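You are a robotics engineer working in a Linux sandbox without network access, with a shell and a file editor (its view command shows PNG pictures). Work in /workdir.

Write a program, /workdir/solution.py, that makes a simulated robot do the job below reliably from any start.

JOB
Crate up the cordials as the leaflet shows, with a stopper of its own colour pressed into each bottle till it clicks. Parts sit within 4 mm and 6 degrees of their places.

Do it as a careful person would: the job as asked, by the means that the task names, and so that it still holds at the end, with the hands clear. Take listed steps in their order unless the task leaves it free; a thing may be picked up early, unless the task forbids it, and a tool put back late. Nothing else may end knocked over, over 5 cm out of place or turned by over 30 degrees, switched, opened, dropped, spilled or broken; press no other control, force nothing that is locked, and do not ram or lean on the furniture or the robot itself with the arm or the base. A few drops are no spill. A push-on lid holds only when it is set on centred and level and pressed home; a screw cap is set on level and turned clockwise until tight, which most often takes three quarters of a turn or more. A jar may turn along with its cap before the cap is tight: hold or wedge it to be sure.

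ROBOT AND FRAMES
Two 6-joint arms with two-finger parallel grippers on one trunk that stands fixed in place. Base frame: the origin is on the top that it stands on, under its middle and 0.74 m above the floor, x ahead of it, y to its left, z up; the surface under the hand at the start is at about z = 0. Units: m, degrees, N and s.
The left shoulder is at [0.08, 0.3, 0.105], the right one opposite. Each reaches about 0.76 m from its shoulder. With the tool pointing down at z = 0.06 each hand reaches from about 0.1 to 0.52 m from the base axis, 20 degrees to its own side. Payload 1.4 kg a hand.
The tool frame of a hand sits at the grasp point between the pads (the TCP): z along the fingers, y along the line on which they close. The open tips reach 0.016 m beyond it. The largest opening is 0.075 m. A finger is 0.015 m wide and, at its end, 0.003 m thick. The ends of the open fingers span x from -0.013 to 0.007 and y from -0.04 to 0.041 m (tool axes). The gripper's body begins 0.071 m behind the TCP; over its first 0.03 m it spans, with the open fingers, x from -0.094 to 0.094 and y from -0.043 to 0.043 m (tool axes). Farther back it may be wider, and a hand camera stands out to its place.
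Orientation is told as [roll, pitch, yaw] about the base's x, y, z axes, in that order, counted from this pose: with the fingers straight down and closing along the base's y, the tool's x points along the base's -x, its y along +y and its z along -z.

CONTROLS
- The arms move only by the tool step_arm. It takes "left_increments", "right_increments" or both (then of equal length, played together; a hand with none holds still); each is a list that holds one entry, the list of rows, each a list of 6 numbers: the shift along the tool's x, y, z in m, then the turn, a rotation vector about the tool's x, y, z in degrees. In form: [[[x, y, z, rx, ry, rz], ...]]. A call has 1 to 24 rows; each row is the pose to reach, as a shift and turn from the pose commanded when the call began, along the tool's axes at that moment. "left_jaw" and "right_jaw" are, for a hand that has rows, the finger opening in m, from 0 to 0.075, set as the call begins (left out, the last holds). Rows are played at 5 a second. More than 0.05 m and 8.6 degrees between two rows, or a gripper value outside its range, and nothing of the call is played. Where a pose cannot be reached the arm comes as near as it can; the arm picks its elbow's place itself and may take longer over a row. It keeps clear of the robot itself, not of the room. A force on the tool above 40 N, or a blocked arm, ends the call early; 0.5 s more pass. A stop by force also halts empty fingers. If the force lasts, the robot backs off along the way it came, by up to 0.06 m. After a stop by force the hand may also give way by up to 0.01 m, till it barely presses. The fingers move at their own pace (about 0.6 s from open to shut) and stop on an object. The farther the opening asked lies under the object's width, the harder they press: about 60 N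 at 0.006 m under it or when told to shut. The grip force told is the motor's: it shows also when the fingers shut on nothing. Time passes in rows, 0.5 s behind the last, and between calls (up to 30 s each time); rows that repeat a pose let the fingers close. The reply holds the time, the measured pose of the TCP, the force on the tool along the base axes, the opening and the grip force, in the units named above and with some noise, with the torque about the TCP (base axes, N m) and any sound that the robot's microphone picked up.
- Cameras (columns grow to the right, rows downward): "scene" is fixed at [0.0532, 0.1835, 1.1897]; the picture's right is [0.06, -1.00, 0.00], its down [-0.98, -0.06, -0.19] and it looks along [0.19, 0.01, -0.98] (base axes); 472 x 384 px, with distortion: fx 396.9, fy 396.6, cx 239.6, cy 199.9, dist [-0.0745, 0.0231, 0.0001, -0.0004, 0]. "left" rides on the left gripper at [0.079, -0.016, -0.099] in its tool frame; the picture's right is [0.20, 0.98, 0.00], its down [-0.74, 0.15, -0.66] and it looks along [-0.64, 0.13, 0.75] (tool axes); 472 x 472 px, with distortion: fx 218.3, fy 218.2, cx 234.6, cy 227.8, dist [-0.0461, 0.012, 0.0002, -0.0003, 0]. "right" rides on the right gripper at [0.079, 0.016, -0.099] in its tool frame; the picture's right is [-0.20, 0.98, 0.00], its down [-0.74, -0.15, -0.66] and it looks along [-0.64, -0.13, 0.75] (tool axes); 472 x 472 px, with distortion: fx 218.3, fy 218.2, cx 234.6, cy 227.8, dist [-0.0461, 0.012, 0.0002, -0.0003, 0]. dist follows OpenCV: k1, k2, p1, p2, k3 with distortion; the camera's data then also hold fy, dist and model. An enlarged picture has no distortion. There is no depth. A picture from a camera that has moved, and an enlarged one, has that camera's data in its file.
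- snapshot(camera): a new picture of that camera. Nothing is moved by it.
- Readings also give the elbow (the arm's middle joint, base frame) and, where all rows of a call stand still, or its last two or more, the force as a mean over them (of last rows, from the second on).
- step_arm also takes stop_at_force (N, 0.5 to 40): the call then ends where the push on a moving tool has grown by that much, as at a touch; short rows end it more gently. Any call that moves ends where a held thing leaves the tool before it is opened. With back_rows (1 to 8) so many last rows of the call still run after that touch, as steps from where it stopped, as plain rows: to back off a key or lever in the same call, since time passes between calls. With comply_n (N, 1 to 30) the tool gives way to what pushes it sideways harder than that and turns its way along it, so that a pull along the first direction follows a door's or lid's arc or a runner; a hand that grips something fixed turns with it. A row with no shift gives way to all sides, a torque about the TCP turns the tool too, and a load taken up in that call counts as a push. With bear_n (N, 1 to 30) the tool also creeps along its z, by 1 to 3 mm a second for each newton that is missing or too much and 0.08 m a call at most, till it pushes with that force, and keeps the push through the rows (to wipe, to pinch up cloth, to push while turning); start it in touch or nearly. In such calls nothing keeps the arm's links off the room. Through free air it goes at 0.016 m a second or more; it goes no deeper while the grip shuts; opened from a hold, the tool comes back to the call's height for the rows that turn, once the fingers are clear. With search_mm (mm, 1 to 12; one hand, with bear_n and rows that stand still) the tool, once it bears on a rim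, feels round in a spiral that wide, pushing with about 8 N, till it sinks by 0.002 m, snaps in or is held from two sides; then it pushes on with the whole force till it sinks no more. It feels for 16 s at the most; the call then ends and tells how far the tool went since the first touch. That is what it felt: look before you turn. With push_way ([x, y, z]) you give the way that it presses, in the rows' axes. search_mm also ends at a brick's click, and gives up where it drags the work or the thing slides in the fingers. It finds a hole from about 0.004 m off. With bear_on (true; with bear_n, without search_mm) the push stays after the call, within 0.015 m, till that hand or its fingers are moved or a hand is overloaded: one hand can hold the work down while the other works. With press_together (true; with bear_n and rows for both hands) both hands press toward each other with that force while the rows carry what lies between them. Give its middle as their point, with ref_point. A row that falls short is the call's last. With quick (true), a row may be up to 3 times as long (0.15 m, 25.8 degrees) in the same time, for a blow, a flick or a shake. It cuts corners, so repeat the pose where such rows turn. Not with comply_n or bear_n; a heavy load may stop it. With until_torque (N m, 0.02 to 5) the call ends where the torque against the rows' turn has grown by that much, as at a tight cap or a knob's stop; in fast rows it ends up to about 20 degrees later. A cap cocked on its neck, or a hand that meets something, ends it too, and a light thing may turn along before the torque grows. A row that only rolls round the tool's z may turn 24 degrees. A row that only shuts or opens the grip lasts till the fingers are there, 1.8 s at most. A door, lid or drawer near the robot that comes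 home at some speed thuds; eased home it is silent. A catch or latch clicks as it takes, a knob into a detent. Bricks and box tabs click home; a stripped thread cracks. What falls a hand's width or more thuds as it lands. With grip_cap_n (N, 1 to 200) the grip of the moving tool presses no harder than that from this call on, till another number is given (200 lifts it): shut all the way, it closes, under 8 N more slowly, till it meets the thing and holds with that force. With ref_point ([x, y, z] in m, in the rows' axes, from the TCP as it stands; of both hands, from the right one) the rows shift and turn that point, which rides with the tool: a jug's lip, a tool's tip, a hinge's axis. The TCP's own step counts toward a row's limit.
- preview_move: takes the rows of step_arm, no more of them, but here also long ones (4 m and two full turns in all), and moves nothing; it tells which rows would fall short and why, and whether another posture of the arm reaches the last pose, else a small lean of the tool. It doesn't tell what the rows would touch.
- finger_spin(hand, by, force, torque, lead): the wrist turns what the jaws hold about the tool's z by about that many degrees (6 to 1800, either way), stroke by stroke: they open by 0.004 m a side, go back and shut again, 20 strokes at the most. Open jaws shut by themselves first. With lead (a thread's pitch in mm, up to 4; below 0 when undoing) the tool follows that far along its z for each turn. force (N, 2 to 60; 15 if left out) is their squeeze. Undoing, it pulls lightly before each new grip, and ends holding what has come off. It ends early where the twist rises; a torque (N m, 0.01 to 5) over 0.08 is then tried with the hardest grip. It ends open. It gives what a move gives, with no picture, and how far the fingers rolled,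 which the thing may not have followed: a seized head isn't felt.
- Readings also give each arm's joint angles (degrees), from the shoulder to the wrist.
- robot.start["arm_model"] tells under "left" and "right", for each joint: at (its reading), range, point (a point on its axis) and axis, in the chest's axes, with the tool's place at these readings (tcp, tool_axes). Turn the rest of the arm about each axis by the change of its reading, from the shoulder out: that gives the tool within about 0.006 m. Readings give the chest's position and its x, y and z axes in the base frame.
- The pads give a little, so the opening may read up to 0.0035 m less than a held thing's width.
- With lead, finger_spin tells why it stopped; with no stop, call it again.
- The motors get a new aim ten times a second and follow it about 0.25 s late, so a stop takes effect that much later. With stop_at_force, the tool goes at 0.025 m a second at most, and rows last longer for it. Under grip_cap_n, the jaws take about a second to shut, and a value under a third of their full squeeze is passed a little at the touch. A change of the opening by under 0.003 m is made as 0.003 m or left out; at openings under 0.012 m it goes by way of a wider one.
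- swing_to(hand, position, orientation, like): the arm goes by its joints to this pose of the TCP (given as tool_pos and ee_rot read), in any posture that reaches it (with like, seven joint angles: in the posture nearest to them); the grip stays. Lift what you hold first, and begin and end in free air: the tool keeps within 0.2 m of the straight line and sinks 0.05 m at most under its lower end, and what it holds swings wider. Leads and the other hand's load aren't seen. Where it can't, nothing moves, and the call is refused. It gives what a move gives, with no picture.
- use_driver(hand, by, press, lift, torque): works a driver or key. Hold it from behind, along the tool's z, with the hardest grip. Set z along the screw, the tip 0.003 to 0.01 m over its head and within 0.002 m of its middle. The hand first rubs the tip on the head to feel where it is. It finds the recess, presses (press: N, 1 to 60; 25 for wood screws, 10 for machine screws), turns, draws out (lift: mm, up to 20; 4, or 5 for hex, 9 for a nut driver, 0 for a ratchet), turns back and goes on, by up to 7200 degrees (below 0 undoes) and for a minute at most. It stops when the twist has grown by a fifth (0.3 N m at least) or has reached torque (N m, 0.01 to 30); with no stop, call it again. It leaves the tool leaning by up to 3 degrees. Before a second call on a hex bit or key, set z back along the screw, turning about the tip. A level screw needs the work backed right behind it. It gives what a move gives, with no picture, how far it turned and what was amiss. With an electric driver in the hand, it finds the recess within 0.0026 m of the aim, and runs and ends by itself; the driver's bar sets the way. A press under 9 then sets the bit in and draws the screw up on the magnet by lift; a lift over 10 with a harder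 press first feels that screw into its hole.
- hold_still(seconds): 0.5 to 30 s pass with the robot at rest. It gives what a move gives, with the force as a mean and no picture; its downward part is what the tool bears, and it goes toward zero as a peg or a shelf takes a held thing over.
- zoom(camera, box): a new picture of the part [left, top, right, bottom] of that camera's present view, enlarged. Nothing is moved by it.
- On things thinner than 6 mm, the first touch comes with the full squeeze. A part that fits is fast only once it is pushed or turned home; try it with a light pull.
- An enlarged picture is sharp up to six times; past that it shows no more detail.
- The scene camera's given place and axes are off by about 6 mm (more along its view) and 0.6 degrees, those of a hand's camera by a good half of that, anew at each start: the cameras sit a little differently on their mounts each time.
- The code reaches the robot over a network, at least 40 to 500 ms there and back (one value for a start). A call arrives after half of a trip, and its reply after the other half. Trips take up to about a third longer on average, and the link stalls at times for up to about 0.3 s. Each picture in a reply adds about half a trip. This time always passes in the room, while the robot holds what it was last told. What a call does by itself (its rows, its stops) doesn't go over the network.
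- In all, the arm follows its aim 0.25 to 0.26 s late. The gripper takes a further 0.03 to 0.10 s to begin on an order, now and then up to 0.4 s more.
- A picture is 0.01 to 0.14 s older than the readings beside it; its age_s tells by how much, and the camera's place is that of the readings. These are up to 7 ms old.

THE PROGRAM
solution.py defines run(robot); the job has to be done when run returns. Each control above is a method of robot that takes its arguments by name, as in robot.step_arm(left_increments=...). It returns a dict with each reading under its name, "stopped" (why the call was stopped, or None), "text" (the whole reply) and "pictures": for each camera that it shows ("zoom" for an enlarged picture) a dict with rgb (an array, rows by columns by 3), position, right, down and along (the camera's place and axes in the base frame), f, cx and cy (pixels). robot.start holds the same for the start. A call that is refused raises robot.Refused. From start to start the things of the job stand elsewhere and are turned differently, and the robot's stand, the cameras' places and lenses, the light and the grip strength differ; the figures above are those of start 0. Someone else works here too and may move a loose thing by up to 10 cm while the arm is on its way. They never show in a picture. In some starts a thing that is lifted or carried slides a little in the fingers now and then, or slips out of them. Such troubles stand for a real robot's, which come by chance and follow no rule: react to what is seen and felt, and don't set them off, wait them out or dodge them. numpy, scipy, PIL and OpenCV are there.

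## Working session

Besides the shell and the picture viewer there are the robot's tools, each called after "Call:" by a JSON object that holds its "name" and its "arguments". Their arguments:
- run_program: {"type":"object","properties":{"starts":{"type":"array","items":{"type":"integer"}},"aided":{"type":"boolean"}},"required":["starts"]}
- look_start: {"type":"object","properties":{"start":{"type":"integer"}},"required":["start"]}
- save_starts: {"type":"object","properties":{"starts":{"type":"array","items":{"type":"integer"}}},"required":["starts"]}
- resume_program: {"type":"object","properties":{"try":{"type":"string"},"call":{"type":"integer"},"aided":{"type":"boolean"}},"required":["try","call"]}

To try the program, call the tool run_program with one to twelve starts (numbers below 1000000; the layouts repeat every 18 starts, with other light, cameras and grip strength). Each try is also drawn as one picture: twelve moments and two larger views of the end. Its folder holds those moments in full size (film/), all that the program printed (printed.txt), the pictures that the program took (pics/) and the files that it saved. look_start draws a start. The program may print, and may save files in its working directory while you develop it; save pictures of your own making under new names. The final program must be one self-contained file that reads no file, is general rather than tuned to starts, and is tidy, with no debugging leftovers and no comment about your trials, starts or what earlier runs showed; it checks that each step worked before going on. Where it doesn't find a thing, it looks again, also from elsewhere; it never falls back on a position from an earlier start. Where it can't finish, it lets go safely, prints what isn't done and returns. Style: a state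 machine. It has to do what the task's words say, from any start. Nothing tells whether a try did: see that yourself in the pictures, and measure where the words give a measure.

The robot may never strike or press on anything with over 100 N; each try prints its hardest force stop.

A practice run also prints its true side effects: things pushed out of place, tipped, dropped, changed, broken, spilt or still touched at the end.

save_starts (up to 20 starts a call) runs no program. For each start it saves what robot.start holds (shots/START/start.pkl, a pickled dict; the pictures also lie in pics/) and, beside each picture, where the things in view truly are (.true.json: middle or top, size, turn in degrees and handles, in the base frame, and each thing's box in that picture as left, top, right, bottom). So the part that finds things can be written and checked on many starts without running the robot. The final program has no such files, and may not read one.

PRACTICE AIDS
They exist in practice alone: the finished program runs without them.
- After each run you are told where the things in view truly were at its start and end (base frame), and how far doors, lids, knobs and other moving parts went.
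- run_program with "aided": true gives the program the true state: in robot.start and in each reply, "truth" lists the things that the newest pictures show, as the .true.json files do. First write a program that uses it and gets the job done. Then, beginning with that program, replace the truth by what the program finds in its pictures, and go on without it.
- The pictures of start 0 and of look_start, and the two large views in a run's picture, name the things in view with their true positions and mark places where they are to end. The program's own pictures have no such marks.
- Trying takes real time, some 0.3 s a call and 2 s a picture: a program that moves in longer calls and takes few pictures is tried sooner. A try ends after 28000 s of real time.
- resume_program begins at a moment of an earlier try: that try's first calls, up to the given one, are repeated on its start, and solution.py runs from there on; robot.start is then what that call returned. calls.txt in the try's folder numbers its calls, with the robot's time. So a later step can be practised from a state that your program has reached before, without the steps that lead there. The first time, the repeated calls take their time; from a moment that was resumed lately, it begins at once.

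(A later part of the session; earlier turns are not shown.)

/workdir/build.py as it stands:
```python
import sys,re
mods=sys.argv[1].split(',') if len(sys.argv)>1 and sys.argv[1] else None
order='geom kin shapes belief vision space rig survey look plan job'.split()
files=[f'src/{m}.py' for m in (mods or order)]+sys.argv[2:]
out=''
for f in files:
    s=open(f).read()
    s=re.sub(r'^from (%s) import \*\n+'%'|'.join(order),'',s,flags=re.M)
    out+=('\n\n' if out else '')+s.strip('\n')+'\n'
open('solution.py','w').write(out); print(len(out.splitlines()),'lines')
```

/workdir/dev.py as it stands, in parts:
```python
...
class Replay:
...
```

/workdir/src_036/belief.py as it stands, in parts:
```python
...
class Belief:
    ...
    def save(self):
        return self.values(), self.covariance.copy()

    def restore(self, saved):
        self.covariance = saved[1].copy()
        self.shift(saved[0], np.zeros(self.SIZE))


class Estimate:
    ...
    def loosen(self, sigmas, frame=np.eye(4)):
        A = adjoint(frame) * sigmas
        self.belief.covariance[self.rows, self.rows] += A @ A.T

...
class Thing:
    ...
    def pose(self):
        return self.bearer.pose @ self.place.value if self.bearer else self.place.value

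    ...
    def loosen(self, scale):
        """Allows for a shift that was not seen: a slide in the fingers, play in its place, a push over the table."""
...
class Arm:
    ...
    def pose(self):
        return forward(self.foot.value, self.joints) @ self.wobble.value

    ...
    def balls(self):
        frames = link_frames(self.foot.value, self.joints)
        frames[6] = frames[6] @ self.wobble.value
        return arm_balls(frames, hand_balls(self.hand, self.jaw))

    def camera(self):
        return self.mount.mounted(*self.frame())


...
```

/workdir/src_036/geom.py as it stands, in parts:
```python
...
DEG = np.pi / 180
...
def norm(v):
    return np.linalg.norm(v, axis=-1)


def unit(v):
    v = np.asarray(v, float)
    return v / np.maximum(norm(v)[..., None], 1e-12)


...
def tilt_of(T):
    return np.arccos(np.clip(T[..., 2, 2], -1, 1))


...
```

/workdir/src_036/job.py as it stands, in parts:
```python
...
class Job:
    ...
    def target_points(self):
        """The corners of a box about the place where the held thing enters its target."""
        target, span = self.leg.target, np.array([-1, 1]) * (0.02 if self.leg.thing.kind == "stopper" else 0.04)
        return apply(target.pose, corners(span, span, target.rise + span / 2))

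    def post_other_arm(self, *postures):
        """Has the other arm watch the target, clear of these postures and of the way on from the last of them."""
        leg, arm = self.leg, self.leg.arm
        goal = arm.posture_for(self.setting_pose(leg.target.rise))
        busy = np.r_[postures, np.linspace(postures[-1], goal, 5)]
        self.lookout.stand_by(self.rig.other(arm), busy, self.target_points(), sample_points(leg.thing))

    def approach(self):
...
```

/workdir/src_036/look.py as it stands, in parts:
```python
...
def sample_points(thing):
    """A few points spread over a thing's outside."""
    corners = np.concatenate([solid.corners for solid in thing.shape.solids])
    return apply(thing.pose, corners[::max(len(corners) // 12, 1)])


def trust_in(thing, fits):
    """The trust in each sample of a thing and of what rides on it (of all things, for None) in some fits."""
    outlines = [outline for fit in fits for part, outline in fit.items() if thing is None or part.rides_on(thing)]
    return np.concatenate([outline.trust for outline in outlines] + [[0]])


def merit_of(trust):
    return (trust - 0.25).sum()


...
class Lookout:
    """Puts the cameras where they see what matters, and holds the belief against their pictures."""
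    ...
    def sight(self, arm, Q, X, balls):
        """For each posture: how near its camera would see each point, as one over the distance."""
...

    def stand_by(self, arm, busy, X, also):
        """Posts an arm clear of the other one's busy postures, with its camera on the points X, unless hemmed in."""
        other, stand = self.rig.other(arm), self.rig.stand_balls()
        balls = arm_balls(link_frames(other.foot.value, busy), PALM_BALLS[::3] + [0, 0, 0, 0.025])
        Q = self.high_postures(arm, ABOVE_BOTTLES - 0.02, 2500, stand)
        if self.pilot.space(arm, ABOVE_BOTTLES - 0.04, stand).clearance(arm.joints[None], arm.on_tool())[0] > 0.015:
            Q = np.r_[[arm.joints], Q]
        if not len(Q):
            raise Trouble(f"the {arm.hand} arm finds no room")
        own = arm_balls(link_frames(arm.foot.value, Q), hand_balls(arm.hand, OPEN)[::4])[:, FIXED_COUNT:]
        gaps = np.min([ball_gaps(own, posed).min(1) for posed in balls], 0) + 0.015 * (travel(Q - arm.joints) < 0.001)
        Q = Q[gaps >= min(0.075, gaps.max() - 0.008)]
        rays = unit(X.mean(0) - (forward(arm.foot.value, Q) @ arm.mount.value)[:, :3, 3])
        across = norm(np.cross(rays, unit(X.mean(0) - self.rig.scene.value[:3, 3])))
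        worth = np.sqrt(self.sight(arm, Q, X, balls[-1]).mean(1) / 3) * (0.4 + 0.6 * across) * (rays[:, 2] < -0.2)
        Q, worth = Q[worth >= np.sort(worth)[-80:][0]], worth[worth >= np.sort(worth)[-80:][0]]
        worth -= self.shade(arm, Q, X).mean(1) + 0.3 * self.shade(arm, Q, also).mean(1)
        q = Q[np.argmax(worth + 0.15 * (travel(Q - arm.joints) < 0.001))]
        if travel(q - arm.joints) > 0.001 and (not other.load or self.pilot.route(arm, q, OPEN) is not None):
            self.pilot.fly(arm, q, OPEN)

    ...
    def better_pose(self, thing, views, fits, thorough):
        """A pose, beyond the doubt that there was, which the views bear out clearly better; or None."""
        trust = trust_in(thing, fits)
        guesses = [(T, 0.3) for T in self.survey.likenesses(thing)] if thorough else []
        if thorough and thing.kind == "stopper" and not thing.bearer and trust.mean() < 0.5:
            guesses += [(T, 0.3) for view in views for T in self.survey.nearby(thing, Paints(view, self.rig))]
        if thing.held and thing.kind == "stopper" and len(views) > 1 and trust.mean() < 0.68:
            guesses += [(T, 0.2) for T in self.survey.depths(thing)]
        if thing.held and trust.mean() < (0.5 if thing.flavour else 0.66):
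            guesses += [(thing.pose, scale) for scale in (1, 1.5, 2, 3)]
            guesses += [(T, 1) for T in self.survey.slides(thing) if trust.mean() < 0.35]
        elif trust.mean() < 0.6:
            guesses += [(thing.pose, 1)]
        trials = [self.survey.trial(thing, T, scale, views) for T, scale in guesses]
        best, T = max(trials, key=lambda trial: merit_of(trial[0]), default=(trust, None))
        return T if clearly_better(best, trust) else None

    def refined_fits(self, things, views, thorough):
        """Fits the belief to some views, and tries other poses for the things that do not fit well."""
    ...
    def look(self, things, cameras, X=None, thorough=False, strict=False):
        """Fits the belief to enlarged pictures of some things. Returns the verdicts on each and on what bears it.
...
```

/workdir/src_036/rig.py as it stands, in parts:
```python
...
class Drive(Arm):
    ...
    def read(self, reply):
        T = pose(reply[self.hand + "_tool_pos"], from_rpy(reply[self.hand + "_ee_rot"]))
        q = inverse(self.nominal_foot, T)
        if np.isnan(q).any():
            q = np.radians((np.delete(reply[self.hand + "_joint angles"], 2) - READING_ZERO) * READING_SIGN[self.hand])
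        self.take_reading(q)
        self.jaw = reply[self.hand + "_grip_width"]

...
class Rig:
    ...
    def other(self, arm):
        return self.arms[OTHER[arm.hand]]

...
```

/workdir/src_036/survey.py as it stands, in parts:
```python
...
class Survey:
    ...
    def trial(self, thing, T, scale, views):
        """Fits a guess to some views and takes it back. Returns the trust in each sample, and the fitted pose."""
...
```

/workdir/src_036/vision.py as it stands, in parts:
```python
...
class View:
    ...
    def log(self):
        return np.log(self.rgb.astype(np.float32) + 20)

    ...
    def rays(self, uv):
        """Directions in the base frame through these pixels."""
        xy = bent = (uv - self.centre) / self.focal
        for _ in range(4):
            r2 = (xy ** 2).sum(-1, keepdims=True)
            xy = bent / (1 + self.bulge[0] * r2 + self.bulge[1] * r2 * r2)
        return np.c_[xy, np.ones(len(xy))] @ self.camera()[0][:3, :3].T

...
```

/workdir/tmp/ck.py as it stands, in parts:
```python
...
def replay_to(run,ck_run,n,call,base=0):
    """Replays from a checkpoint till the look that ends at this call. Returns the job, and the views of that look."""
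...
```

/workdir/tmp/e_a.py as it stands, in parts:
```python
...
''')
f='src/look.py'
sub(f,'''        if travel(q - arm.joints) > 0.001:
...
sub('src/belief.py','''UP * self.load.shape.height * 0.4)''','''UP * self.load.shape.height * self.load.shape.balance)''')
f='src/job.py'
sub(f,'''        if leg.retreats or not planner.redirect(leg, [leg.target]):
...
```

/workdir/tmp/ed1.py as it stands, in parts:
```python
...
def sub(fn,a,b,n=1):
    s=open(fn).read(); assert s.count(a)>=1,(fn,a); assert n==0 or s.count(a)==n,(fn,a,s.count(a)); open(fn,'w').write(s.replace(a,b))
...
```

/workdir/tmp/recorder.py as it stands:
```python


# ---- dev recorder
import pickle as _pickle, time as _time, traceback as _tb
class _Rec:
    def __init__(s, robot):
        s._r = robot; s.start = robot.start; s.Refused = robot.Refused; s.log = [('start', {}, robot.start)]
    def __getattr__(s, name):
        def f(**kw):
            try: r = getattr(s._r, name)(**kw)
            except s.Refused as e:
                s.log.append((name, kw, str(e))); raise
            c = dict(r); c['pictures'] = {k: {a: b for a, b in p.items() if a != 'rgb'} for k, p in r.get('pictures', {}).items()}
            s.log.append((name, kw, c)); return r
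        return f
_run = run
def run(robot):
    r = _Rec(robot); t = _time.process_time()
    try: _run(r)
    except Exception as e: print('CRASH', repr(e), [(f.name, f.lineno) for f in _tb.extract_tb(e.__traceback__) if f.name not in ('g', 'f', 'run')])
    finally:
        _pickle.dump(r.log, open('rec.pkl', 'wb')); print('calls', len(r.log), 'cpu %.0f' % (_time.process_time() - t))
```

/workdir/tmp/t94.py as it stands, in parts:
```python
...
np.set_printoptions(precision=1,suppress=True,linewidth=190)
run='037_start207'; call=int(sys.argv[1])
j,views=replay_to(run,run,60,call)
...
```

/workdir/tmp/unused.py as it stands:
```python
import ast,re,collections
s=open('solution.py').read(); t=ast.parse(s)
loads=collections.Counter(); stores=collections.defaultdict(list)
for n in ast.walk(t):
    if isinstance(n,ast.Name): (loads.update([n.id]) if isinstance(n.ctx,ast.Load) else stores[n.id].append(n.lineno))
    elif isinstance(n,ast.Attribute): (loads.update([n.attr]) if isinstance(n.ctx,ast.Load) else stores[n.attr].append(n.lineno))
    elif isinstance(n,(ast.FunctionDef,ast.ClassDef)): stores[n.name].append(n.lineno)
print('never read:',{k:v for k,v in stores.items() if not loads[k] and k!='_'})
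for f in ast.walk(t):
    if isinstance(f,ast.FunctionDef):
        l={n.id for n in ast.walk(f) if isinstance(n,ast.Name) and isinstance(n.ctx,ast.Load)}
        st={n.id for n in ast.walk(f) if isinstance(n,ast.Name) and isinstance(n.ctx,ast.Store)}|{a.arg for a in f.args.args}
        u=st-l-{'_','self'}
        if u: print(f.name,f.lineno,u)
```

```bash
cd /workdir && ./lg 037_start202 0 100000 | grep -v "fit \|glide" | grep -n "TROUBLE\|STOPPED\|TEXT\|LOST\|FOUND\|APPROACH" | cut -c1-260 | head -70
```

```text
3: 16 FOUND leaflet scene [673. 137.3 133.1] 
4: 16 FOUND crate scene [ 408.7 -121.2 37. ] err[12.7 -3.2 -0. ] tilt 0.0/0
5: 16 FOUND rack scene [460.1 114.1 13. ] 
6: 16 FOUND block scene [263.9 -99.3 9. ] 
7: 16 FOUND rhubarb bottle scene [ 548.7 -528.5 82.5] err[10.7 -4.5 -0.5] tilt 0.0/0
8: 16 FOUND rhubarb bottle scene [ 554.9 -406.6 82.5] err[10.9 -3.6 -0.5] tilt 0.0/0
9: 16 FOUND apple bottle scene [ 406.6 -412.6 82.5] err[10.6 -4.6 -0.5] tilt 0.0/0
10: 16 FOUND plum bottle scene [ 351.6 -327.8 82.5] err[10.6 -0.8 -0.5] tilt 0.0/0
11: 16 FOUND apple bottle scene [ 245. -426. 82.5] err[13. -4. -0.5] tilt 0.0/0
12: 16 FOUND plum bottle scene [ 234.8 -508.9 82.5] err[10.8 -4.9 -0.5] tilt 0.0/0
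13: 16 FOUND plum stopper scene [ 554.6 -179.2 14.5] err[15.6 -4.2 -0.5] tilt 0.0/0
14: 16 FOUND rhubarb stopper scene [ 531. -329.6 14.5] err[14. -4.6 -0.5] tilt 0.0/0
15: 16 FOUND plum stopper scene [300.4 112.8 14.5] err[15.4 -3.2 -0.5] tilt 0.0/0
16: 16 FOUND rhubarb stopper scene [178. -10. 14.5] err[14. -3. -0.5] tilt 0.0/0
17: 16 FOUND apple stopper scene [ 160.9 -240.4 14.5] err[14.9 -4.4 -0.5] tilt 0.0/0
18: 16 FOUND apple stopper scene [209.1 39.5 13. ] err[13.1 -4.5 -2. ] tilt 64.4/90
42: 60 APPROACH crate [ 397.3 -118.4 36.8] right lean 10 [ 0. 61. 74.] price 0.1 to [ 397.3 -118.3 -0.2]
51: 68 LOST crate [ 397.1 -118.5 36.7]
52: 68 TROUBLE the crate is not where it was
55: 83 FOUND crate scene [ 397.9 -206.5 37. ] err[ 1.9 -0.5 -0. ] tilt 0.0/0
58: 109 APPROACH crate [ 397.9 -207.1 37. ] right lean -0 [91.5 28. 74. ] price 0.5 to [ 371.8 -180.9 -0. ]
67: 135 APPROACH long divider [498. 118.5 54.8] left lean 52 [ 0. 0. 80.] price 2.6 to [ 372.5 -181.5 7.9]
81: 185 APPROACH short divider [398.2 116.8 54.9] right lean 36 [-34. 0. 80.] price 1.5 to [ 377.8 -152.8 7.8]
97: 242 APPROACH short divider [448.3 117.9 54.9] right lean 52 [-34. 0. 80.] price 2.7 to [ 367.8 -210.5 7.8]
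110: 306 APPROACH plum bottle [ 227.1 -504.5 82.6] right lean 36 [ 0. 0. 153.] price 0.7 to [ 412.6 -128.6 7.8]
123: 351 APPROACH apple bottle [ 234. -423.4 82.6] right lean 36 [ 0. 0. 153.] price 0.7 to [ 402.4 -186.6 7.8]
137: 398 APPROACH rhubarb bottle [ 540.1 -525.2 82.5] right lean 44 [ 0. 0. 153.] price 1.0 to [ 392.2 -244.4 7.8]
150: 443 APPROACH rhubarb bottle [ 546.2 -404.3 82.5] right lean 36 [ 0. 0. 153.] price 0.6 to [ 354.4 -118.3 7.7]
164: 486 APPROACH apple bottle [ 398. -410.6 82.3] right lean 36 [ 0. 0. 153.] price 0.9 to [ 344.5 -176.1 7.7]
177: 530 APPROACH plum bottle [ 342.8 -327.9 82.4] right lean 36 [ 0. 0. 153.] price 0.9 to [ 334.2 -233.7 7.8]
190: 571 APPROACH plum stopper [287.5 115.7 14.6] right lean 28 [ 0. 0. 26.4] price 0.6 to [ 414.1 -127.5 158.2]
202: 608 TEXT heard: snap
206: 613 APPROACH apple stopper [198.1 43.3 15.4] right lean 70 [ 0. 0. 22.] price 8.7 to [ 404.5 -185.8 158.3]
222: 655 APPROACH apple stopper [ 404.1 -184.3 175. ] right lean 28 [ 0. 0. 26.4] price 0.7 to [ 405.2 -185.3 158.3]
230: 670 TEXT heard: snap
234: 675 APPROACH rhubarb stopper [166.2 -7.5 14.8] right lean 28 [ 0. 0. 26.4] price 0.5 to [ 392.8 -245.4 158.3]
246: 706 TEXT heard: snap
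250: 711 APPROACH rhubarb stopper [ 519.6 -325.8 15.2] right lean 28 [ 0. 0. 26.4] price 0.5 to [ 353.2 -117.5 158.1]
262: 742 TEXT heard: snap
266: 747 APPROACH apple stopper [ 149.1 -237.7 14.6] left lean 44 [ 0. 0. 27.5] price 2.0 to [ 345.1 -174.3 158.2]
271: 756 TEXT left hand out of reach, approached as far as the arm can: row 11 (row 11: the arm would meet the robot's body; short by 0.005 m and 0.0 degrees)
272: 756 TROUBLE swing_to was refused: it found no way there; nothing moved
275: 758 APPROACH apple stopper [ 148.4 -237.3 14.6] left lean 44 [ 0. 0. 27.5] price 3.0 to [ 345.3 -174.1 158.2]
279: 764 TEXT left hand out of reach, approached as far as the arm can: row 2 (row 2: the arm would meet the other arm; short by 0.014 m and 1.0 degrees)
280: 764 TROUBLE swing_to was refused: it found no way there; nothing moved
283: 766 APPROACH apple stopper [ 147.6 -238.1 14.6] right lean 28 [ 0. 0. 26.4] price 3.7 to [ 345.5 -174. 158.2]
286: 772 TEXT right hand out of reach, approached as far as the arm can: row 9 (row 9: the arm would meet the robot's body; short by 0.006 m and 0.0 degrees)
287: 773 TROUBLE the right arm was stopped
290: 775 APPROACH apple stopper [ 147.6 -238.1 14.6] left lean 44 [ 0. 0. 27.5] price 4.9 to [ 345.6 -174. 158.2]
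295: 783 TEXT left hand out of reach, approached as far as the arm can: row 3 (row 3: the arm would meet the robot's body; short by 0.006 m and 1.0 degrees)
296: 784 TROUBLE the left arm was stopped
299: 786 APPROACH apple stopper [ 147.5 -238.4 14.6] right lean 0 [ 0. 0. 22.5] price 4.1 to [148.7 -16.6 0. ]
313: 824 APPROACH apple stopper [148.5 -18.7 14.5] right lean 44 [ 0. 0. 27.5] price 1.0 to [ 345.7 -173.9 158.2]
327: 858 TEXT heard: snap
331: 863 APPROACH plum stopper [ 541.8 -175. 14.8] right lean 28 [ 0. 0. 26.4] price 0.6 to [ 335.3 -234.1 158.2]
342: 892 TEXT heard: snap
```

```bash
cd /workdir && cat tmp/ck.py; cat tmp/t93.py; cat tmp/trace.py | head -120
```

```text
import sys,os,io,zlib,glob; sys.path.insert(0,'/workdir')
from dev import *
import job as J
from job import *
np.set_printoptions(precision=3,suppress=True,linewidth=190)
class _U(pickle.Unpickler):
    def persistent_load(s,n): return getattr(J,n)
def load(run,n):
    fs=sorted(glob.glob('/workdir/runs/%s/ck/*.pkl'%run)); fn=[f for f in fs if int(f[-8:-4])<=n][-1]
    name,b=pickle.load(open(fn,"rb")); j=_U(io.BytesIO(zlib.decompress(b))).load()
    for t in j.rig.things: t.__dict__.setdefault("seated",False); t.__dict__.setdefault("failed_ways",[])
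    if j.leg: j.leg.__dict__.setdefault("slant",np.eye(4))
    j.survey.__dict__.setdefault("losses",[]); j.survey.__dict__.setdefault("least_trust",0.65); j.survey.__dict__.setdefault("rack_lead",99); j.survey.block=j.survey.furniture[3]
    return j
class Stop(Exception): pass
DOUBT=Stopper.size_doubt
def replay_to(run,ck_run,n,call,base=0):
    """Replays from a checkpoint till the look that ends at this call. Returns the job, and the views of that look."""
    j=load(ck_run,n); R=Replay(run); R.k=n-base; j.rig.robot=R; f=Lookout.close_views; out=[]
    def g(s,*a):
        v=f(s,*a)
        if R.k+base>=call: out.append(v); raise Stop
        return v
    Lookout.close_views=g
    name=pickle.load(open('/workdir/runs/%s/ck/%04d.pkl'%(ck_run,n),'rb'))[0]; state=getattr(j,name)
    try:
        while True: state=state()
    except Stop: pass
    finally: Lookout.close_views=f
    return j,out[0]
import sys,re; sys.path.insert(0,'/workdir/tmp')
from ck import *
np.set_printoptions(precision=1,suppress=True,linewidth=190)
out=[]
for d in sorted(glob.glob('runs/0*_start*')):
    if int(d[5:8]) not in eval(sys.argv[1]): continue
    try: log=pickle.load(open(d+'/rec.pkl','rb')); L=open(d+'/log.txt').read().splitlines()
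    except Exception: continue
    leg=None; last=None; state=None
    for l in L:
        w=l.split(); n=int(w[0]) if w and w[0].isdigit() else None
        if n is None: continue
        if w[2]=='APPROACH': leg=(w[3],re.search(r'\] (left|right) lean',l).group(1),re.search(r'lean (\S+)',l).group(1)) if w[4]=='divider' else None
        if w[2].isupper() and w[2] in 'APPROACH ALIGN LOWER RELEASE RECOVER CHOOSE'.split():
            if leg and w[2]=='LOWER' and state=='ALIGN' and last: cur=dict(run=d[5:],leg=leg,n=n,line=last)
            if leg and state=='LOWER' and last and cur: cur['calls']=n-cur['n']; cur['end']=w[2]; out.append(cur); cur['log']=None; 
            if leg and state=='LOWER' and last and cur:
                k=int(cur['line'].split()[0]); pics={log[i][1]['camera']:log[i][2] for i in range(k-2,k+1) if log[i][0] in('zoom','snapshot')}
                r=log[k][2]; tr=r['truth']['things'] if isinstance(r['truth'],dict) else r['truth']
                dv=max((x for x in tr if x['name']==leg[0]+' divider'),key=lambda x:x['centre'][2],default=None)
                errs=[np.array(e.split(),float) for e in re.findall(r'err\[([^\]]*)\]',cur['line'])]
                if dv is None or len(errs)<2: out.pop(); cur=None; state=w[2]; continue
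                R=turn(2,dv['yaw']*DEG)[:3,:3]; cur['err']=(errs[0]-errs[1])@R
                cur['face']={c:abs(unit(np.array(dv['centre'])-next(iter(p['pictures'].values()))['position'])@R[:,1]) for c,p in pics.items()}
                cur=None
            state=w[2]
        if w[2]=='fit' and 'divider' in l and '| crate' in l and state=='ALIGN': last=l
for o in out: o['obs']=o['face'].get(OTHER[o['leg'][1]],-1); o['sc']=o['face'].get('scene',-1)
for kind in ('long','short'):
    for lo,hi in ((-2,0),(0,.15),(.15,.3),(.3,.5),(.5,1)):
        S=[o for o in out if o['leg'][0]==kind and lo<=o['obs']<hi]
        if S: print(kind,lo,hi,len(S),'rms',np.sqrt(np.mean([o['err']**2 for o in S],0)),'max',np.abs([o['err'] for o in S]).max(0),'calls',np.percentile([o['calls'] for o in S],[50,75,90,100]),'fails',sum(o['end']!='RELEASE' for o in S))
for o in sorted(out,key=lambda o:-abs(o['err'][0]))[:14]: print(o['run'],o['n'],o['leg'],o['err'],'obs %.2f scene %.2f'%(o['obs'],o['sc']),o['calls'],o['end'])


# ---- dev trace
import functools as _ft, pickle as _pk, os as _os
np.set_printoptions(precision=1, suppress=True, linewidth=220)
_log = open('log.txt', 'w'); _S = {'t': 0, 'truth': [], 'job': None, 'n': 0, 'pic': 0, 'seen': {}, 'stop': None}; _marks = []; _verd = []
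def note(*a): print('%4d %4.0fs' % (_S['n'], _S['t']), *a, file=_log, flush=True)
_FL = dict(purple='plum', yellow='apple', pink='rhubarb', plum='plum', apple='apple', rhubarb='rhubarb')
def _tname(x):
    n = x['name'].split(); return n[-1] if n[-1] in ('crate', 'rack', 'block', 'leaflet') else x['name'] if n[-1] == 'divider' else _FL.get(n[0], '') + ' ' + n[-1]
def _near(t):
    xs = [x for x in _S['truth'] if _tname(x) == t.name]
    return min(xs, key=lambda x: norm(x['centre'] - t.middle)) if xs and t.known else None
def _err(t):
    x = _near(t); return '' if x is None else 'err%s tilt %.1f/%.0f' % ((t.middle - x['centre']) * 1e3, tilt_of(t.pose) / DEG, x.get('tilt', -1))
def _wrap(cls, name, after):
    f = getattr(cls, name)
    @_ft.wraps(f)
    def g(self, *a, **k):
        r = f(self, *a, **k); after(self, r, *a, **k); return r
    setattr(cls, name, g)
def _cam(rig, view): return next(n for n, l in rig.lenses.items() if l.camera == view.camera)
def _call(rig, r, name, **k):
    _S['n'] += 1; _S['t'] = r.get('time_s', _S['t']); _S['pic'] += len(r.get('pictures', {})); _S['force'] = {h: r.get(h + '_ft_force') for h in HANDS}
    if r.get('pictures') and 'truth' in r:
        _S['truth'] = r['truth']['things'] if isinstance(r['truth'], dict) else r['truth']
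        for x in _S['truth']:
            old = _S['seen'].setdefault(x['name'], []); c = np.array(x['centre']); held = any(a.load and a.load.name == _tname(x) for a in rig.arms.values()) or _S['job'].leg and _S['job'].leg.thing.name == _tname(x) and _S['state'] in ('verify', 'release')
            if all(norm(c - o) > 0.007 for o in old):
                if _S['t'] > 100 and not held: note('TRUTH NEW', x['name'], c * 1e3, x.get('yaw'), x.get('tilt'))
                old.append(c)
    if r.get('stopped'): note('STOPPED', r['stopped'][:150])
    for l in r['text'].splitlines():
        if any(w in l for w in ('sound', 'click', 'thud', 'heard', 'reach')): note('TEXT', l[:150])
_wrap(Rig, 'call', _call)
def _fit(rig, r, view, wanted=None, search=True):
    j = _S['job']; cam = _cam(rig, view)
    if wanted: return
    _marks.append((_S['n'], cam, {t.name + str(k): (o.uv, o.trust) for k, (t, o) in enumerate(r.items()) if hasattr(o, 'trust')}))
    if j.leg and view.focal[0] not in (rig.lenses[cam].focal[0],):
        ts = [j.leg.thing] + ([j.leg.target.bearer] if j.leg.target.bearer and j.leg.arm.load else [])
        s = ' | '.join('%s n%d s%.2f %s' % (t.kind, len(r[t].edge), r[t].support, _err(t)) for t in ts if t in r)
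        if j.leg.arm.load: s += ' miss %s' % (j.leg.arm.miss(j.setting_pose(), j.key_points()).mean(0) * 1e3)
        note('  fit', cam, s)
    else: note('  fit', cam, ' '.join('%.2f' % o.support for o in r.values()))
_wrap(Rig, 'fit', _fit)
def _verdict(l, r, thing, outlines, paints):
    o = outlines.get(thing); x = _near(thing); a = paints.agreement(thing, l.rig.known(), l.rig.balls()) if thing.flavour else (0, 0)
    _verd.append(dict(n=_S['n'], state=_S['state'], cam=_cam(l.rig, paints.view), f=paints.view.focal[0], name=thing.name, v=r, seen=a[0], match=a[1], ne=len(o.edge) if o else 0, sup=o.support if o else 0, err=None if x is None else thing.middle - x['centre'], tilt=(tilt_of(thing.pose) / DEG, x and x.get('tilt')), bearer=type(thing.bearer).__name__, pos=thing.middle))
    if r < 0: note('  NEG', thing.name, _cam(l.rig, paints.view), 'seen %.2f match %.2f' % a, 'n%d s%.2f' % (_verd[-1]['ne'], _verd[-1]['sup']), _err(thing))
_wrap(Lookout, 'verdict', _verdict)
_wrap(Lookout, 'better_pose', lambda l, r, t, *a: r is not None and note('  BETTER', t.name, untwist(inv(t.pose) @ r) * np.repeat([1e3, 1 / DEG], 3), _err(t)))
_wrap(Survey, 'accept', lambda s, r, t, T, view: note('  FOUND', t.name, _cam(s.rig, view), t.middle * 1e3, _err(t)))
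_wrap(Survey, 'lose', lambda s, r, t: note('  LOST', t.name, t.middle * 1e3))
def _glide(arm, r, T, *a, **k):
    j = _S['job']; P = j.key_points() if arm.load else np.zeros((1, 3))
    note('    glide', arm.hand[0], 'miss', arm.miss(T, P).mean(0) * 1e3, 'h %.1f' % (j.height() * 1e3) if arm.load else '', 'push %.1f' % arm.push, 'F', np.round(_S['force'][arm.hand]), 'jaw %.1f' % (arm.jaw * 1e3), 'tilt %.1f' % (norm(rotvec((inv(T) @ arm.pose)[:3, :3])) / DEG))
_wrap(Drive, 'glide', _glide)
_wrap(Pilot, 'go', lambda p, r, arm, q, *a, **k: note('   go', arm.hand, (q / DEG).round(), 'miss', arm.miss(forward(arm.foot.value, q), np.zeros((1, 3)))[0] * 1e3))
def _state(name):
    f = getattr(Job, name)
    @_ft.wraps(f)
    def g(self, *a):
        _S['job'] = self; l = self.leg; _S['state'] = name
        note(name.upper(), *([l.thing.name, l.thing.middle * 1e3, l.arm.hand, 'lean %.0f' % (np.arctan2(l.hold.tool[0, 2], -l.hold.tool[2, 2]) / DEG), l.hold.point * 1e3, 'price %.1f' % l.price, 'to', l.target.pose[:3, 3] * 1e3] if name == 'approach' else []))
        if name == 'choose' and not self.legs:
            for t in self.rig.things: note('  THING', t.name, t.middle * 1e3 if t.known else 'MISSING', _err(t), 'unproven' * (t in self.survey.unproven))
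            for a_ in self.rig.arms.values(): note('   zero', a_.zero.value / DEG, 'mount', untwist(inv(a_.nominal_mount) @ a_.mount.value) * np.repeat([1e3, 1 / DEG], 3), 'sd', np.sqrt(np.diag(self.rig.belief.covariance)[a_.mount.rows][:3]) * 1e3)
        if name in ('choose', 'recover', 'search'):
            robot, self.rig.robot = self.rig.robot, None; _os.makedirs('ck', exist_ok=True)
            try: _pk.dump((name, _dump(self)), open('ck/%04d.pkl' % _S['n'], 'wb'))
            except Exception as e: note('ck failed', repr(e))
            self.rig.robot = robot
        if _S['stop'] and _S['stop'](self, name): return None
        try: return f(self, *a)
        except Trouble as e: note('TROUBLE', e); raise
    setattr(Job, name, g)
class _P(_pk.Pickler):
    def persistent_id(s, o): return o.__name__ if isinstance(o, type) and globals().get(o.__name__) is o and o.__module__ == Job.__module__ else None
class _U(_pk.Unpickler):
    def persistent_load(s, n): return globals()[n]
def _dump(job):
    import io, zlib; b = io.BytesIO(); rgb = {n: l.rgb for n, l in job.rig.lenses.items()}
    for l in job.rig.lenses.values(): l.rgb = None
    try: _P(b, 4).dump(job)
    finally:
        for n, l in job.rig.lenses.items(): l.rgb = rgb[n]
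    return zlib.compress(b.getvalue(), 1)
def _load(fn):
    import io, zlib; name, b = _pk.load(open(fn, 'rb')); return name, _U(io.BytesIO(zlib.decompress(b))).load()
for _n in 'prepare search choose approach reach grasp draw lift carry align lower press release verify recover trace inspect give_up report'.split():
    if hasattr(Job, _n): _state(_n)
_run0 = run
def run(robot):
    try: _run0(robot)
    finally:
        _pk.dump(_marks, open('marks.pkl', 'wb')); _pk.dump(_verd, open('verd.pkl', 'wb')); print('pictures', _S['pic'], 'time', _S['t'], 'rss', __import__('resource').getrusage(0).ru_maxrss // 1024)
```

```bash
cd /workdir && cat > tmp/t95.py <<'EOF'
import sys,re; sys.path.insert(0,'/workdir/tmp')
from ck import *
np.set_printoptions(precision=1,suppress=True,linewidth=190)
for d in sorted(glob.glob('runs/037_start*'))[int(sys.argv[1])::2]:
    run=d[5:]
    try: L=open(d+'/log.txt').read().splitlines()
    except Exception: continue
    cases=[]; leg=None; state=None
    for l in L:
        w=l.split()
        if not(w and w[0].isdigit()): continue
        n=int(w[0])
        if w[2]=='APPROACH': leg=n if w[4]=='divider' else None; first=True
        if w[2].isupper() and w[2] in 'APPROACH ALIGN LOWER LIFT CARRY'.split(): state=w[2]
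        if leg is not None and state=='ALIGN' and first and w[2]=='fit' and 'divider' in l: cases.append((leg,n)); first=False
    R=Replay(run)
    for leg,call in cases:
        try: j,views=replay_to(run,run,leg,call)
        except Exception as e: print(run,leg,call,'ERR',repr(e)[:80]); continue
        r=R.log[call][2]; tr=r['truth']['things'] if isinstance(r['truth'],dict) else r['truth']
        t=j.leg.thing; x=max((x for x in tr if x['name']==t.name),key=lambda x:x['centre'][2]); c=[x for x in tr if 'crate' in x['name']][0]
        face=[abs(unit(t.middle-v.camera()[0][:3,3])@t.pose[:3,1]) for v in views]
        for th in (t,j.crate): th.loosen(0.15)
        s0=j.rig.belief.save(); out=[]
        for vs in (views,[views[k] for k in np.argsort(face)[::-1]]):
            j.rig.belief.restore(s0)
            fits=j.lookout.refined_fits([t,j.crate],vs,False)
            e=(t.middle-x['centre']-(j.crate.middle-c['centre']))@t.pose[:3,:3]*1e3
            out.append('m %5.1f/%.2f crate %5.1f err %s tilt %.1f'%(merit_of(trust_in(t,fits)),trust_in(t,fits).mean(),merit_of(trust_in(j.crate,fits)),e,tilt_of(t.pose)/DEG))
        print(run[4:],call,t.name[:5],np.round(face,2)*100,' || '.join(out),x['tilt'],flush=True)
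EOF
(./py tmp/t95.py 0 > tmp/o0.txt 2>&1 &  ./py tmp/t95.py 1 > tmp/o1.txt 2>&1; wait); cat tmp/o0.txt tmp/o1.txt
```

```text
start200 83 long  [15. 85. 41.] m 184.9/0.63 crate 249.7 err [ 0.3  0.6 -0.6] tilt 0.7 || m 200.3/0.67 crate 250.8 err [ 0.4  0.4 -0.5] tilt 0.6 1
start200 134 short [12. 85.  8.] m 119.9/0.79 crate 284.3 err [0.4 0.7 0.6] tilt 0.4 || m 119.9/0.80 crate 274.3 err [0.4 0.8 0.7] tilt 0.4 0
start200 183 short [13. 80. 12.] m 136.9/0.80 crate 271.0 err [0.4 0.8 0.7] tilt 0.9 || m 133.1/0.79 crate 271.7 err [0.4 0.9 0.7] tilt 0.9 1
start202 161 long  [14. 48. 28.] m 202.4/0.75 crate 215.6 err [0.1 0.  0.6] tilt 1.8 || m 223.8/0.80 crate 216.5 err [0.1 0.  0.6] tilt 1.9 2
start202 213 short [10. 83. 10.] m  62.2/0.55 crate 372.6 err [-0.3 -0.2 -1.8] tilt 2.0 || m  62.7/0.57 crate 377.2 err [-0.4  0.2  2.5] tilt 1.5 1
start202 264 short [11. 86.  7.] m 105.5/0.73 crate 343.4 err [0.2 0.1 0.3] tilt 1.5 || m 110.5/0.76 crate 338.9 err [0.2 0.2 0.4] tilt 1.5 1
start204 88 long  [10. 32. 42.] m 210.5/0.80 crate 227.4 err [-0.4  0.3 -0.1] tilt 0.3 || m 213.7/0.81 crate 226.5 err [-0.3  0.3 -0.1] tilt 0.3 0
start204 135 short [ 8. 89.  3.] m 111.3/0.70 crate 404.3 err [-0.   0.1  0.8] tilt 0.7 || m 111.7/0.70 crate 401.6 err [-0.1  0.1  0.8] tilt 0.7 1
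start204 180 short [ 9. 91.  3.] m 120.6/0.74 crate 477.9 err [ 0.3 -0.2  0.1] tilt 1.8 || m 125.2/0.75 crate 482.7 err [ 0.3 -0.2  0.1] tilt 1.8 2
start206 81 long  [14. 36. 68.] m 238.0/0.81 crate 283.9 err [-0.5 -0.   0.6] tilt 0.5 || m 241.6/0.82 crate 289.1 err [-0.5 -0.   0.6] tilt 0.5 0
start206 126 short [12. 86. 33.] m 209.1/0.81 crate 476.0 err [-0.4 -0.2  0.2] tilt 0.9 || m 217.7/0.83 crate 473.6 err [-0.3 -0.2  0.2] tilt 0.8 1
start206 188 short [18. 82. 35.] m 199.8/0.80 crate 419.9 err [-0.5 -0.6  0.1] tilt 0.9 || m 198.4/0.80 crate 429.0 err [-0.5 -0.6  0.1] tilt 0.9 1
start208 84 long  [11.  2. 34.] m 198.1/0.78 crate 225.1 err [-0.2 -0.7  0.3] tilt 0.9 || m 198.8/0.78 crate 232.1 err [-0.1 -0.6  0.2] tilt 0.9 1
start208 129 short [ 9. 95. 17.] m 125.2/0.76 crate 180.9 err [1.  0.8 0.6] tilt 0.2 || m 126.5/0.76 crate 218.0 err [-0.   0.8  0.7] tilt 0.3 1
start208 179 short [ 9. 97. 10.] m 104.5/0.73 crate 240.8 err [0.1 1.3 0.3] tilt 0.5 || m 107.0/0.75 crate 264.9 err [-0.1  1.3  0.3] tilt 0.5 0
start213 84 long  [ 9. 62. 43.] m 251.0/0.73 crate 310.4 err [-0.7 -0.4  0.7] tilt 0.9 || m 265.6/0.76 crate 301.6 err [-0.7 -0.4  0.7] tilt 0.9 1
start213 137 short [ 7. 59. 13.] m 118.7/0.77 crate 366.1 err [-1.   0.6  0.9] tilt 0.7 || m 122.4/0.78 crate 375.3 err [-1.   0.5  0.9] tilt 0.7 1
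start213 182 short [ 7. 67.  9.] m 131.6/0.77 crate 423.1 err [-0.4  0.5  0.6] tilt 0.3 || m 132.0/0.77 crate 417.6 err [-0.4  0.5  0.6] tilt 0.3 0
start201 82 long  [10. 65. 46.] m 176.0/0.74 crate 168.9 err [-0.3 -0.   0.4] tilt 1.0 || m 154.8/0.69 crate 167.6 err [-1.5 -0.4  0.8] tilt 0.8 1
start201 131 short [13. 57. 51.] m 183.5/0.85 crate 335.3 err [0.2 0.5 1.1] tilt 1.3 || m 184.2/0.86 crate 336.7 err [0.2 0.5 1.1] tilt 1.3 1
start201 179 short [12. 67. 48.] m 187.9/0.85 crate 271.2 err [0.1 0.4 0.2] tilt 0.7 || m 187.4/0.85 crate 274.1 err [0.1 0.4 0.3] tilt 0.7 0
start203 110 long  [90.  2.] m  14.9/0.84 crate  13.1 err [-2.1  0.6 -0.9] tilt 0.3 || m  14.2/0.84 crate  13.1 err [-2.1  0.6 -0.9] tilt 0.3 0
start203 178 short [15.  8. 38.] m 128.2/0.71 crate 232.3 err [-0.9 -0.4  0. ] tilt 0.6 || m 137.0/0.74 crate 214.2 err [-1.1  0.2  0.6] tilt 0.6 1
start203 229 short [15. 22. 34.] m 145.2/0.86 crate 276.7 err [0.8 0.5 0.5] tilt 0.7 || m 146.7/0.86 crate 281.7 err [0.8 0.4 0.6] tilt 0.7 1
start205 83 long  [18. 37. 31.] m 113.9/0.69 crate 163.5 err [-0.5  0.7 -0.2] tilt 0.9 || m 117.5/0.70 crate 164.6 err [ 0.2  0.5 -0. ] tilt 0.7 1
start205 129 short [ 9. 86.  2.] m  99.2/0.70 crate 351.9 err [ 0.2 -0.   0.2] tilt 1.5 || m  98.4/0.69 crate 352.0 err [ 0.2 -0.   0.3] tilt 1.5 1
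start205 177 short [14. 90.  7.] m 112.0/0.71 crate 348.2 err [0.3 0.3 0.9] tilt 0.6 || m 109.3/0.70 crate 343.6 err [0.2 0.3 0.8] tilt 0.4 0
start207 88 long  [ 9.  0. 39.] m 100.4/0.69 crate 256.0 err [-3.9 -1.7 -1.1] tilt 1.0 || m 108.1/0.69 crate 278.5 err [-3.8 -1.6 -0.8] tilt 1.1 0
start212 85 long  [11. 22. 36.] m 193.0/0.78 crate 205.7 err [0.8 0.4 0.8] tilt 0.2 || m 196.0/0.79 crate 206.5 err [0.7 0.3 0.8] tilt 0.2 0
start212 137 short [ 9. 94. 11.] m 114.5/0.69 crate 296.8 err [ 0.2 -0.3  0.5] tilt 0.1 || m 115.4/0.69 crate 284.3 err [ 0.2 -0.3  0.4] tilt 0.2 0
start212 187 short [13. 96.  5.] m 193.2/0.79 crate 333.0 err [-0.4  0.4  0.2] tilt 0.5 || m 192.2/0.79 crate 332.1 err [-0.4  0.4  0.2] tilt 0.5 1
```

```bash
cd /workdir && cat > tmp/e40.py <<'EOF'
from ed1 import sub
sub('src/look.py','''    def stand_by(self, arm, busy, X, also):
        """Posts an arm clear of the other one's busy postures, with its camera on the points X, unless hemmed in."""
''','''    def stand_by(self, arm, busy, X, also, face):
        """Posts an arm clear of the other one's busy postures, with its camera on the points X, unless hemmed in.

        A flat thing is not to be seen edge on: face is its normal, and nil for other things.
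        """
''')
sub('src/look.py','''        worth = np.sqrt(self.sight(arm, Q, X, balls[-1]).mean(1) / 3) * (0.4 + 0.6 * across) * (rays[:, 2] < -0.2)
''','''        worth = np.sqrt(self.sight(arm, Q, X, balls[-1]).mean(1) / 3) * (0.4 + 0.6 * across) * (rays[:, 2] < -0.2)
        worth *= 1 - 0.7 * np.maximum(norm(face) - np.abs(rays @ face) / 0.45, 0)
''')
sub('src/look.py','''        trials = [self.survey.trial(thing, T, scale, views) for T, scale in guesses]
''','''        orders = [views, views[::-1]][:1 + ("divider" in thing.kind)]  # edge on, a divider's faces are easily mixed up
        trials = [self.survey.trial(thing, T, scale, order) for T, scale in guesses for order in orders]
''')
sub('src/job.py','''        self.lookout.stand_by(self.rig.other(arm), busy, self.target_points(), sample_points(leg.thing))
''','''        face = leg.target.pose[:3, 1] * ("divider" in leg.thing.kind)
        self.lookout.stand_by(self.rig.other(arm), busy, self.target_points(), sample_points(leg.thing), face)
''')
EOF
./py tmp/e40.py
cat > tmp/t96.py <<'EOF'
import sys; sys.path.insert(0,'/workdir/tmp')
from ck import *
np.set_printoptions(precision=1,suppress=True,linewidth=190)
import importlib.util
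run='037_start207'
new=Lookout.better_pose; sb=Lookout.stand_by
src=open('src_036/look.py').read(); ns=dict(vars(J)); exec(src.split('\n',1)[1],ns)
for call in map(int,sys.argv[1:]):
    Lookout.better_pose=ns['Lookout'].better_pose; Lookout.stand_by=lambda s,a,b,X,al,f: sb(s,a,b,X,al,f*0)
    j,views=replay_to(run,run,60,call)
    Lookout.better_pose=new
    R=Replay(run); r=R.log[call][2]; tr=r['truth']['things'] if isinstance(r['truth'],dict) else r['truth']
    t=j.leg.thing; x=[x for x in tr if x['name']=='long divider'][0]; c=[x for x in tr if 'crate' in x['name']][0]
    for th in (t,j.crate): th.loosen(0.15)
    fits=j.lookout.refined_fits([t,j.crate],views,False)
    e=(t.middle-x['centre']-(j.crate.middle-c['centre']))@t.pose[:3,:3]*1e3
    print(call,len(views),'m %5.1f/%.2f err %s tilt %.1f/%d'%(merit_of(trust_in(t,fits)),trust_in(t,fits).mean(),e,tilt_of(t.pose)/DEG,x['tilt']))
EOF
./lg 037_start207 60 135 | grep -v "glide" | cut -c1-170 | head -70; ./py tmp/t96.py 113 121
```

```text
 60 fit right 0.55 0.90 0.61 0.49 0.58 0.53 0.66
 60 fit scene 0.96 0.59
 60 CHOOSE
 60 THING leaflet [642. 534. 133.2] unproven
 60 THING crate [362.4 200.4 36.6] err[-0.6 1.4 -0.4] tilt 0.0/0 
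 60 THING rack [417.2 491.7 12.8] 
 60 THING block [244.8 201.4 8.9] unproven
 60 THING long divider [464.7 508.7 54.3] err[ 0.7 1.7 -0.7] tilt 0.1/0 
 60 THING short divider [416.7 492.3 54.5] err[-0.3 2.3 -0.5] tilt 0.2/0 
 60 THING short divider [371. 473.3 54.8] err[ 1. 0.3 -0.2] tilt 0.5/0 
 60 THING plum bottle [105. 140.2 82.6] err[ 0. 0.2 -0.4] tilt 0.0/0 
 60 THING plum bottle [416.4 -94.7 82.5] err[ 0.4 0.3 -0.5] tilt 0.0/0 
 60 THING apple bottle [ 376.3 -252.9 82.5] err[ 1.3 -0.9 -0.5] tilt 0.0/0 
 60 THING apple bottle [ 327.9 -146.7 82.5] err[ 0.9 0.3 -0.5] tilt 0.0/0 
 60 THING rhubarb bottle [110.1 -14.7 82.4] err[ 0.1 0.3 -0.6] tilt 0.0/0 
 60 THING rhubarb bottle [321.3 32.7 82.4] err[ 0.3 0.7 -0.6] tilt 0.1/0 
 60 THING plum stopper [494.1 62.6 14.6] err[ 0.1 1.6 -0.4] tilt 0.0/0 
 60 THING plum stopper [525.6 259.8 14.5] err[ 0.6 1.8 -0.5] tilt 0.0/0 
 60 THING apple stopper [479.7 152.5 14.5] err[ 0.7 0.5 -0.5] tilt 0.0/0 
 60 THING apple stopper [184.1 217.8 14.6] err[ 0.1 0.8 -0.4] tilt 0.0/0 
 60 THING rhubarb stopper [466.4 342.6 14.8] err[ 0.4 1.6 -0.2] tilt 0.0/0 
 60 THING rhubarb stopper [263.5 409. 14.7] err[-0.5 2. -0.3] tilt 0.0/0 
 60 zero [ 0.1 0.6 -1.2 -0.2 0.1 -1.9] mount [-0.5 2.3 4.3 0. -0.2 -0.1] sd [0.8 0.5 0.6]
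 60 zero [ 0.3 0.8 0.3 1.8 -0.1 0.1] mount [ 1.2 -2.1 -0.7 -0.1 -0. -0.1] sd [0.8 0.5 0.7]
 60 APPROACH long divider [464.7 508.7 54.3] left lean -25 [-58. 0. 80.] price 6.9 to [362.5 200.4 7.6]
 62 go right [ 47. 30. -45. -23. -3. 51.] miss [-5.9 3. 0.8]
 64 go left [ 21. 34. -47. -6. 25. -91.] miss [ 1.2 -1.7 0.7]
 65 fit scene 0.75 0.59 0.61 0.58 0.53 0.46 0.42 0.52 0.50 0.55 0.64 0.49 0.49 0.49 0.44 0.55
 66 fit left 0.76 0.77 0.80 0.65 0.49 0.31
 67 go left [ 21. 46. -41. -5. 25. -91.] miss [-1.6 -1.2 -1.5]
 67 REACH
 69 fit left long divider n109 s0.61 err[ 0.1 1.1 -0.7] tilt 0.2/0
 69 fit scene long divider n78 s0.77 err[ 0.1 1.9 -0.7] tilt 0.1/0
 71 fit left long divider n80 s0.64 err[-0.1 1.4 -0.5] tilt 0.2/0
 75 GRASP
 76 LIFT
 79 fit left long divider n56 s0.69 err[-2.8 0.2 -0.8] tilt 0.6/1 miss [101.9 307. 33.7]
 79 fit scene long divider n100 s0.65 err[-2.3 0.7 -0. ] tilt 0.8/1 miss [102.6 307.5 34.4]
 80 fit scene 0.69 0.58 0.41 0.48 0.54 0.47 0.49 0.49 0.54 0.61 0.46 0.46 0.54 0.42 0.59
 80 CARRY
 84 go left [ -9. 5. 7. -19. -24. 107.] miss [-0.5 -0.3 0.8]
 84 ALIGN
 85 TRUTH NEW stopper block [245. 200. 9.] -90.0 0
 85 fit scene 0.74 0.60 0.60 0.57 0.58 0.40 0.60 0.57 0.49 0.50 0.52 0.33 0.48 0.58
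 88 fit left long divider n52 s0.73 err[ 0.4 -0.3 1. ] tilt 0.8/0 | crate n97 s0.82 err[-1.7 0.2 -0.5] tilt 0.0/0 miss [-0.6 3. 84.5]
 88 fit right long divider n97 s0.43 err[ 0.9 -0.4 0.7] tilt 0.8/0 | crate n220 s0.66 err[-1.7 0.2 -0.5] tilt 0.0/0 miss [-0.2 3. 84.2]
 88 fit scene long divider n117 s0.44 err[ 1.1 -0.1 0.3] tilt 0.7/0 | crate n216 s0.77 err[-1.4 0.4 -0.5] tilt 0.0/0 miss [-0.3 2.9 83.8]
 88 BETTER long divider [-4. 0.8 -1.3 -0.1 1.5 0.9] err[ 1.1 -0.1 0.3] tilt 0.7/0
 88 fit left long divider n55 s0.89 err[ 0.3 -3.4 1.2] tilt 0.7/0 | crate n94 s0.82 err[-1.7 0.2 -0.5] tilt 0.0/0 miss [-0.5 -0.8 84.7]
 88 fit right long divider n59 s0.53 err[ 0.9 -3.4 0.5] tilt 0.8/0 | crate n220 s0.65 err[-1.6 0.1 -0.5] tilt 0.0/0 miss [ 0.1 -0.7 84. ]
 88 fit scene long divider n115 s0.67 err[ 0.7 -3.3 -1.6] tilt 1.0/0 | crate n217 s0.77 err[-1.4 0.4 -0.5] tilt 0.0/0 miss [-0.4 -1.2 81.9]
 94 fit left long divider n54 s0.67 err[ 0.9 -4.5 -2.2] tilt 0.7/1 | crate n102 s0.82 err[-1.5 0.1 -0.5] tilt 0.0/0 miss [-0.7 -1.1 70.3]
 94 fit right long divider n77 s0.65 err[ 0.8 -4.5 -1.7] tilt 0.7/1 | crate n218 s0.71 err[-1.4 0.2 -0.5] tilt 0.0/0 miss [-1. -1.2 70.8]
 94 fit scene long divider n124 s0.65 err[ 1.3 -4. -1.3] tilt 0.5/1 | crate n225 s0.85 err[-1.2 0.4 -0.5] tilt 0.0/0 miss [-0.8 -0.7 71.2]
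 95 LOWER
 103 fit left long divider n54 s0.87 err[ 1.8 -5.2 -2.8] tilt 0.4/3 | crate n102 s0.86 err[-1. 0.8 -0.5] tilt 0.0/0 miss [ 1. -0.7 65.8]
 103 fit right long divider n73 s0.61 err[ 1.7 -5.3 -2.6] tilt 0.4/3 | crate n220 s0.73 err[-1.2 0.6 -0.5] tilt 0.0/0 miss [ 1.1 -0.6 65.9]
 103 fit scene long divider n124 s0.57 err[ 2. -5. -1.7] tilt 1.0/3 | crate n229 s0.84 err[-1.2 0.6 -0.5] tilt 0.0/0 miss [ 1.2 0.2 66.8]
 113 fit left long divider n35 s0.72 err[ 1.9 -8. -7.7] tilt 0.4/7 | crate n104 s0.81 err[-1.1 0.5 -0.5] tilt 0.0/0 miss [-0.7 -0.6 55.9]
 113 fit right long divider n70 s0.58 err[ 1.7 -8. -7.4] tilt 0.4/7 | crate n213 s0.73 err[-1.2 0.5 -0.5] tilt 0.0/0 miss [-0.8 -0.6 56.1]
 113 fit scene long divider n111 s0.36 err[ 1.8 -7.8 -7.4] tilt 0.4/7 | crate n236 s0.85 err[-1.2 0.5 -0.5] tilt 0.0/0 miss [-0.7 -0.3 56.1]
 113 BETTER long divider [-0.1 1.1 0. 0.2 0.3 0.8] err[ 1.8 -7.8 -7.4] tilt 0.4/7
 113 fit left long divider n50 s0.86 err[ 0.8 -8.1 -8.3] tilt 0.6/7 | crate n104 s0.81 err[-1.1 0.5 -0.5] tilt 0.0/0 miss [-2.1 -1.1 55.3]
 113 fit right long divider n96 s0.66 err[ 0.7 -8.2 -8.6] tilt 0.6/7 | crate n213 s0.74 err[-1.2 0.5 -0.5] tilt 0.0/0 miss [-1.9 -1.1 55. ]
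 113 fit scene long divider n111 s0.28 err[ 0.8 -7.9 -8.4] tilt 0.6/7 | crate n245 s0.83 err[-1.2 0.5 -0.5] tilt 0.0/0 miss [-1.8 -0.8 55.1]
 113 NEG long divider scene seen 0.00 match 0.00 n111 s0.28 err[ 0.8 -7.9 -8.4] tilt 0.6/7
 121 fit left long divider n49 s0.82 err[ 0.5 -9.9 -9.6] tilt 0.7/8 | crate n108 s0.82 err[-1.4 0.6 -0.5] tilt 0.0/0 miss [ 0.8 -1. 50.9]
 121 fit right long divider n73 s0.65 err[ 0.5 -9.9 -9.7] tilt 0.7/8 | crate n213 s0.71 err[-1.2 0.6 -0.5] tilt 0.0/0 miss [ 0.8 -1. 50.8]
 121 fit scene long divider n107 s0.27 err[ 0.7 -9.7 -9.8] tilt 0.7/8 | crate n242 s0.82 err[-1.2 0.6 -0.5] tilt 0.0/0 miss [ 0.9 -0.8 50.8]
 121 BETTER long divider [ 0.3 0.1 2.2 0.1 -0.3 0.1] err[ 0.7 -9.7 -9.8] tilt 0.7/8
113 3 m 117.7/0.79 err [-0.7 -0.8  0.6] tilt 7.0/7
121 3 m 123.7/0.80 err [-0.8 -0.7  0.3] tilt 7.6/8
```

```bash
cd /workdir && ./py build.py && awk 'length>120' solution.py; ./py tmp/unused.py; ./py build.py "" tmp/trace.py tmp/recorder.py; df -h /workdir | tail -1; du -sh runs
```

```text
2858 lines
never read: {}
marks 339 {'step'}
edges 343 {'eye'}
edges 456 {'eye'}
2977 lines
/dev/vda        252G  8.5G   73G  11% /
6.5G	runs
```

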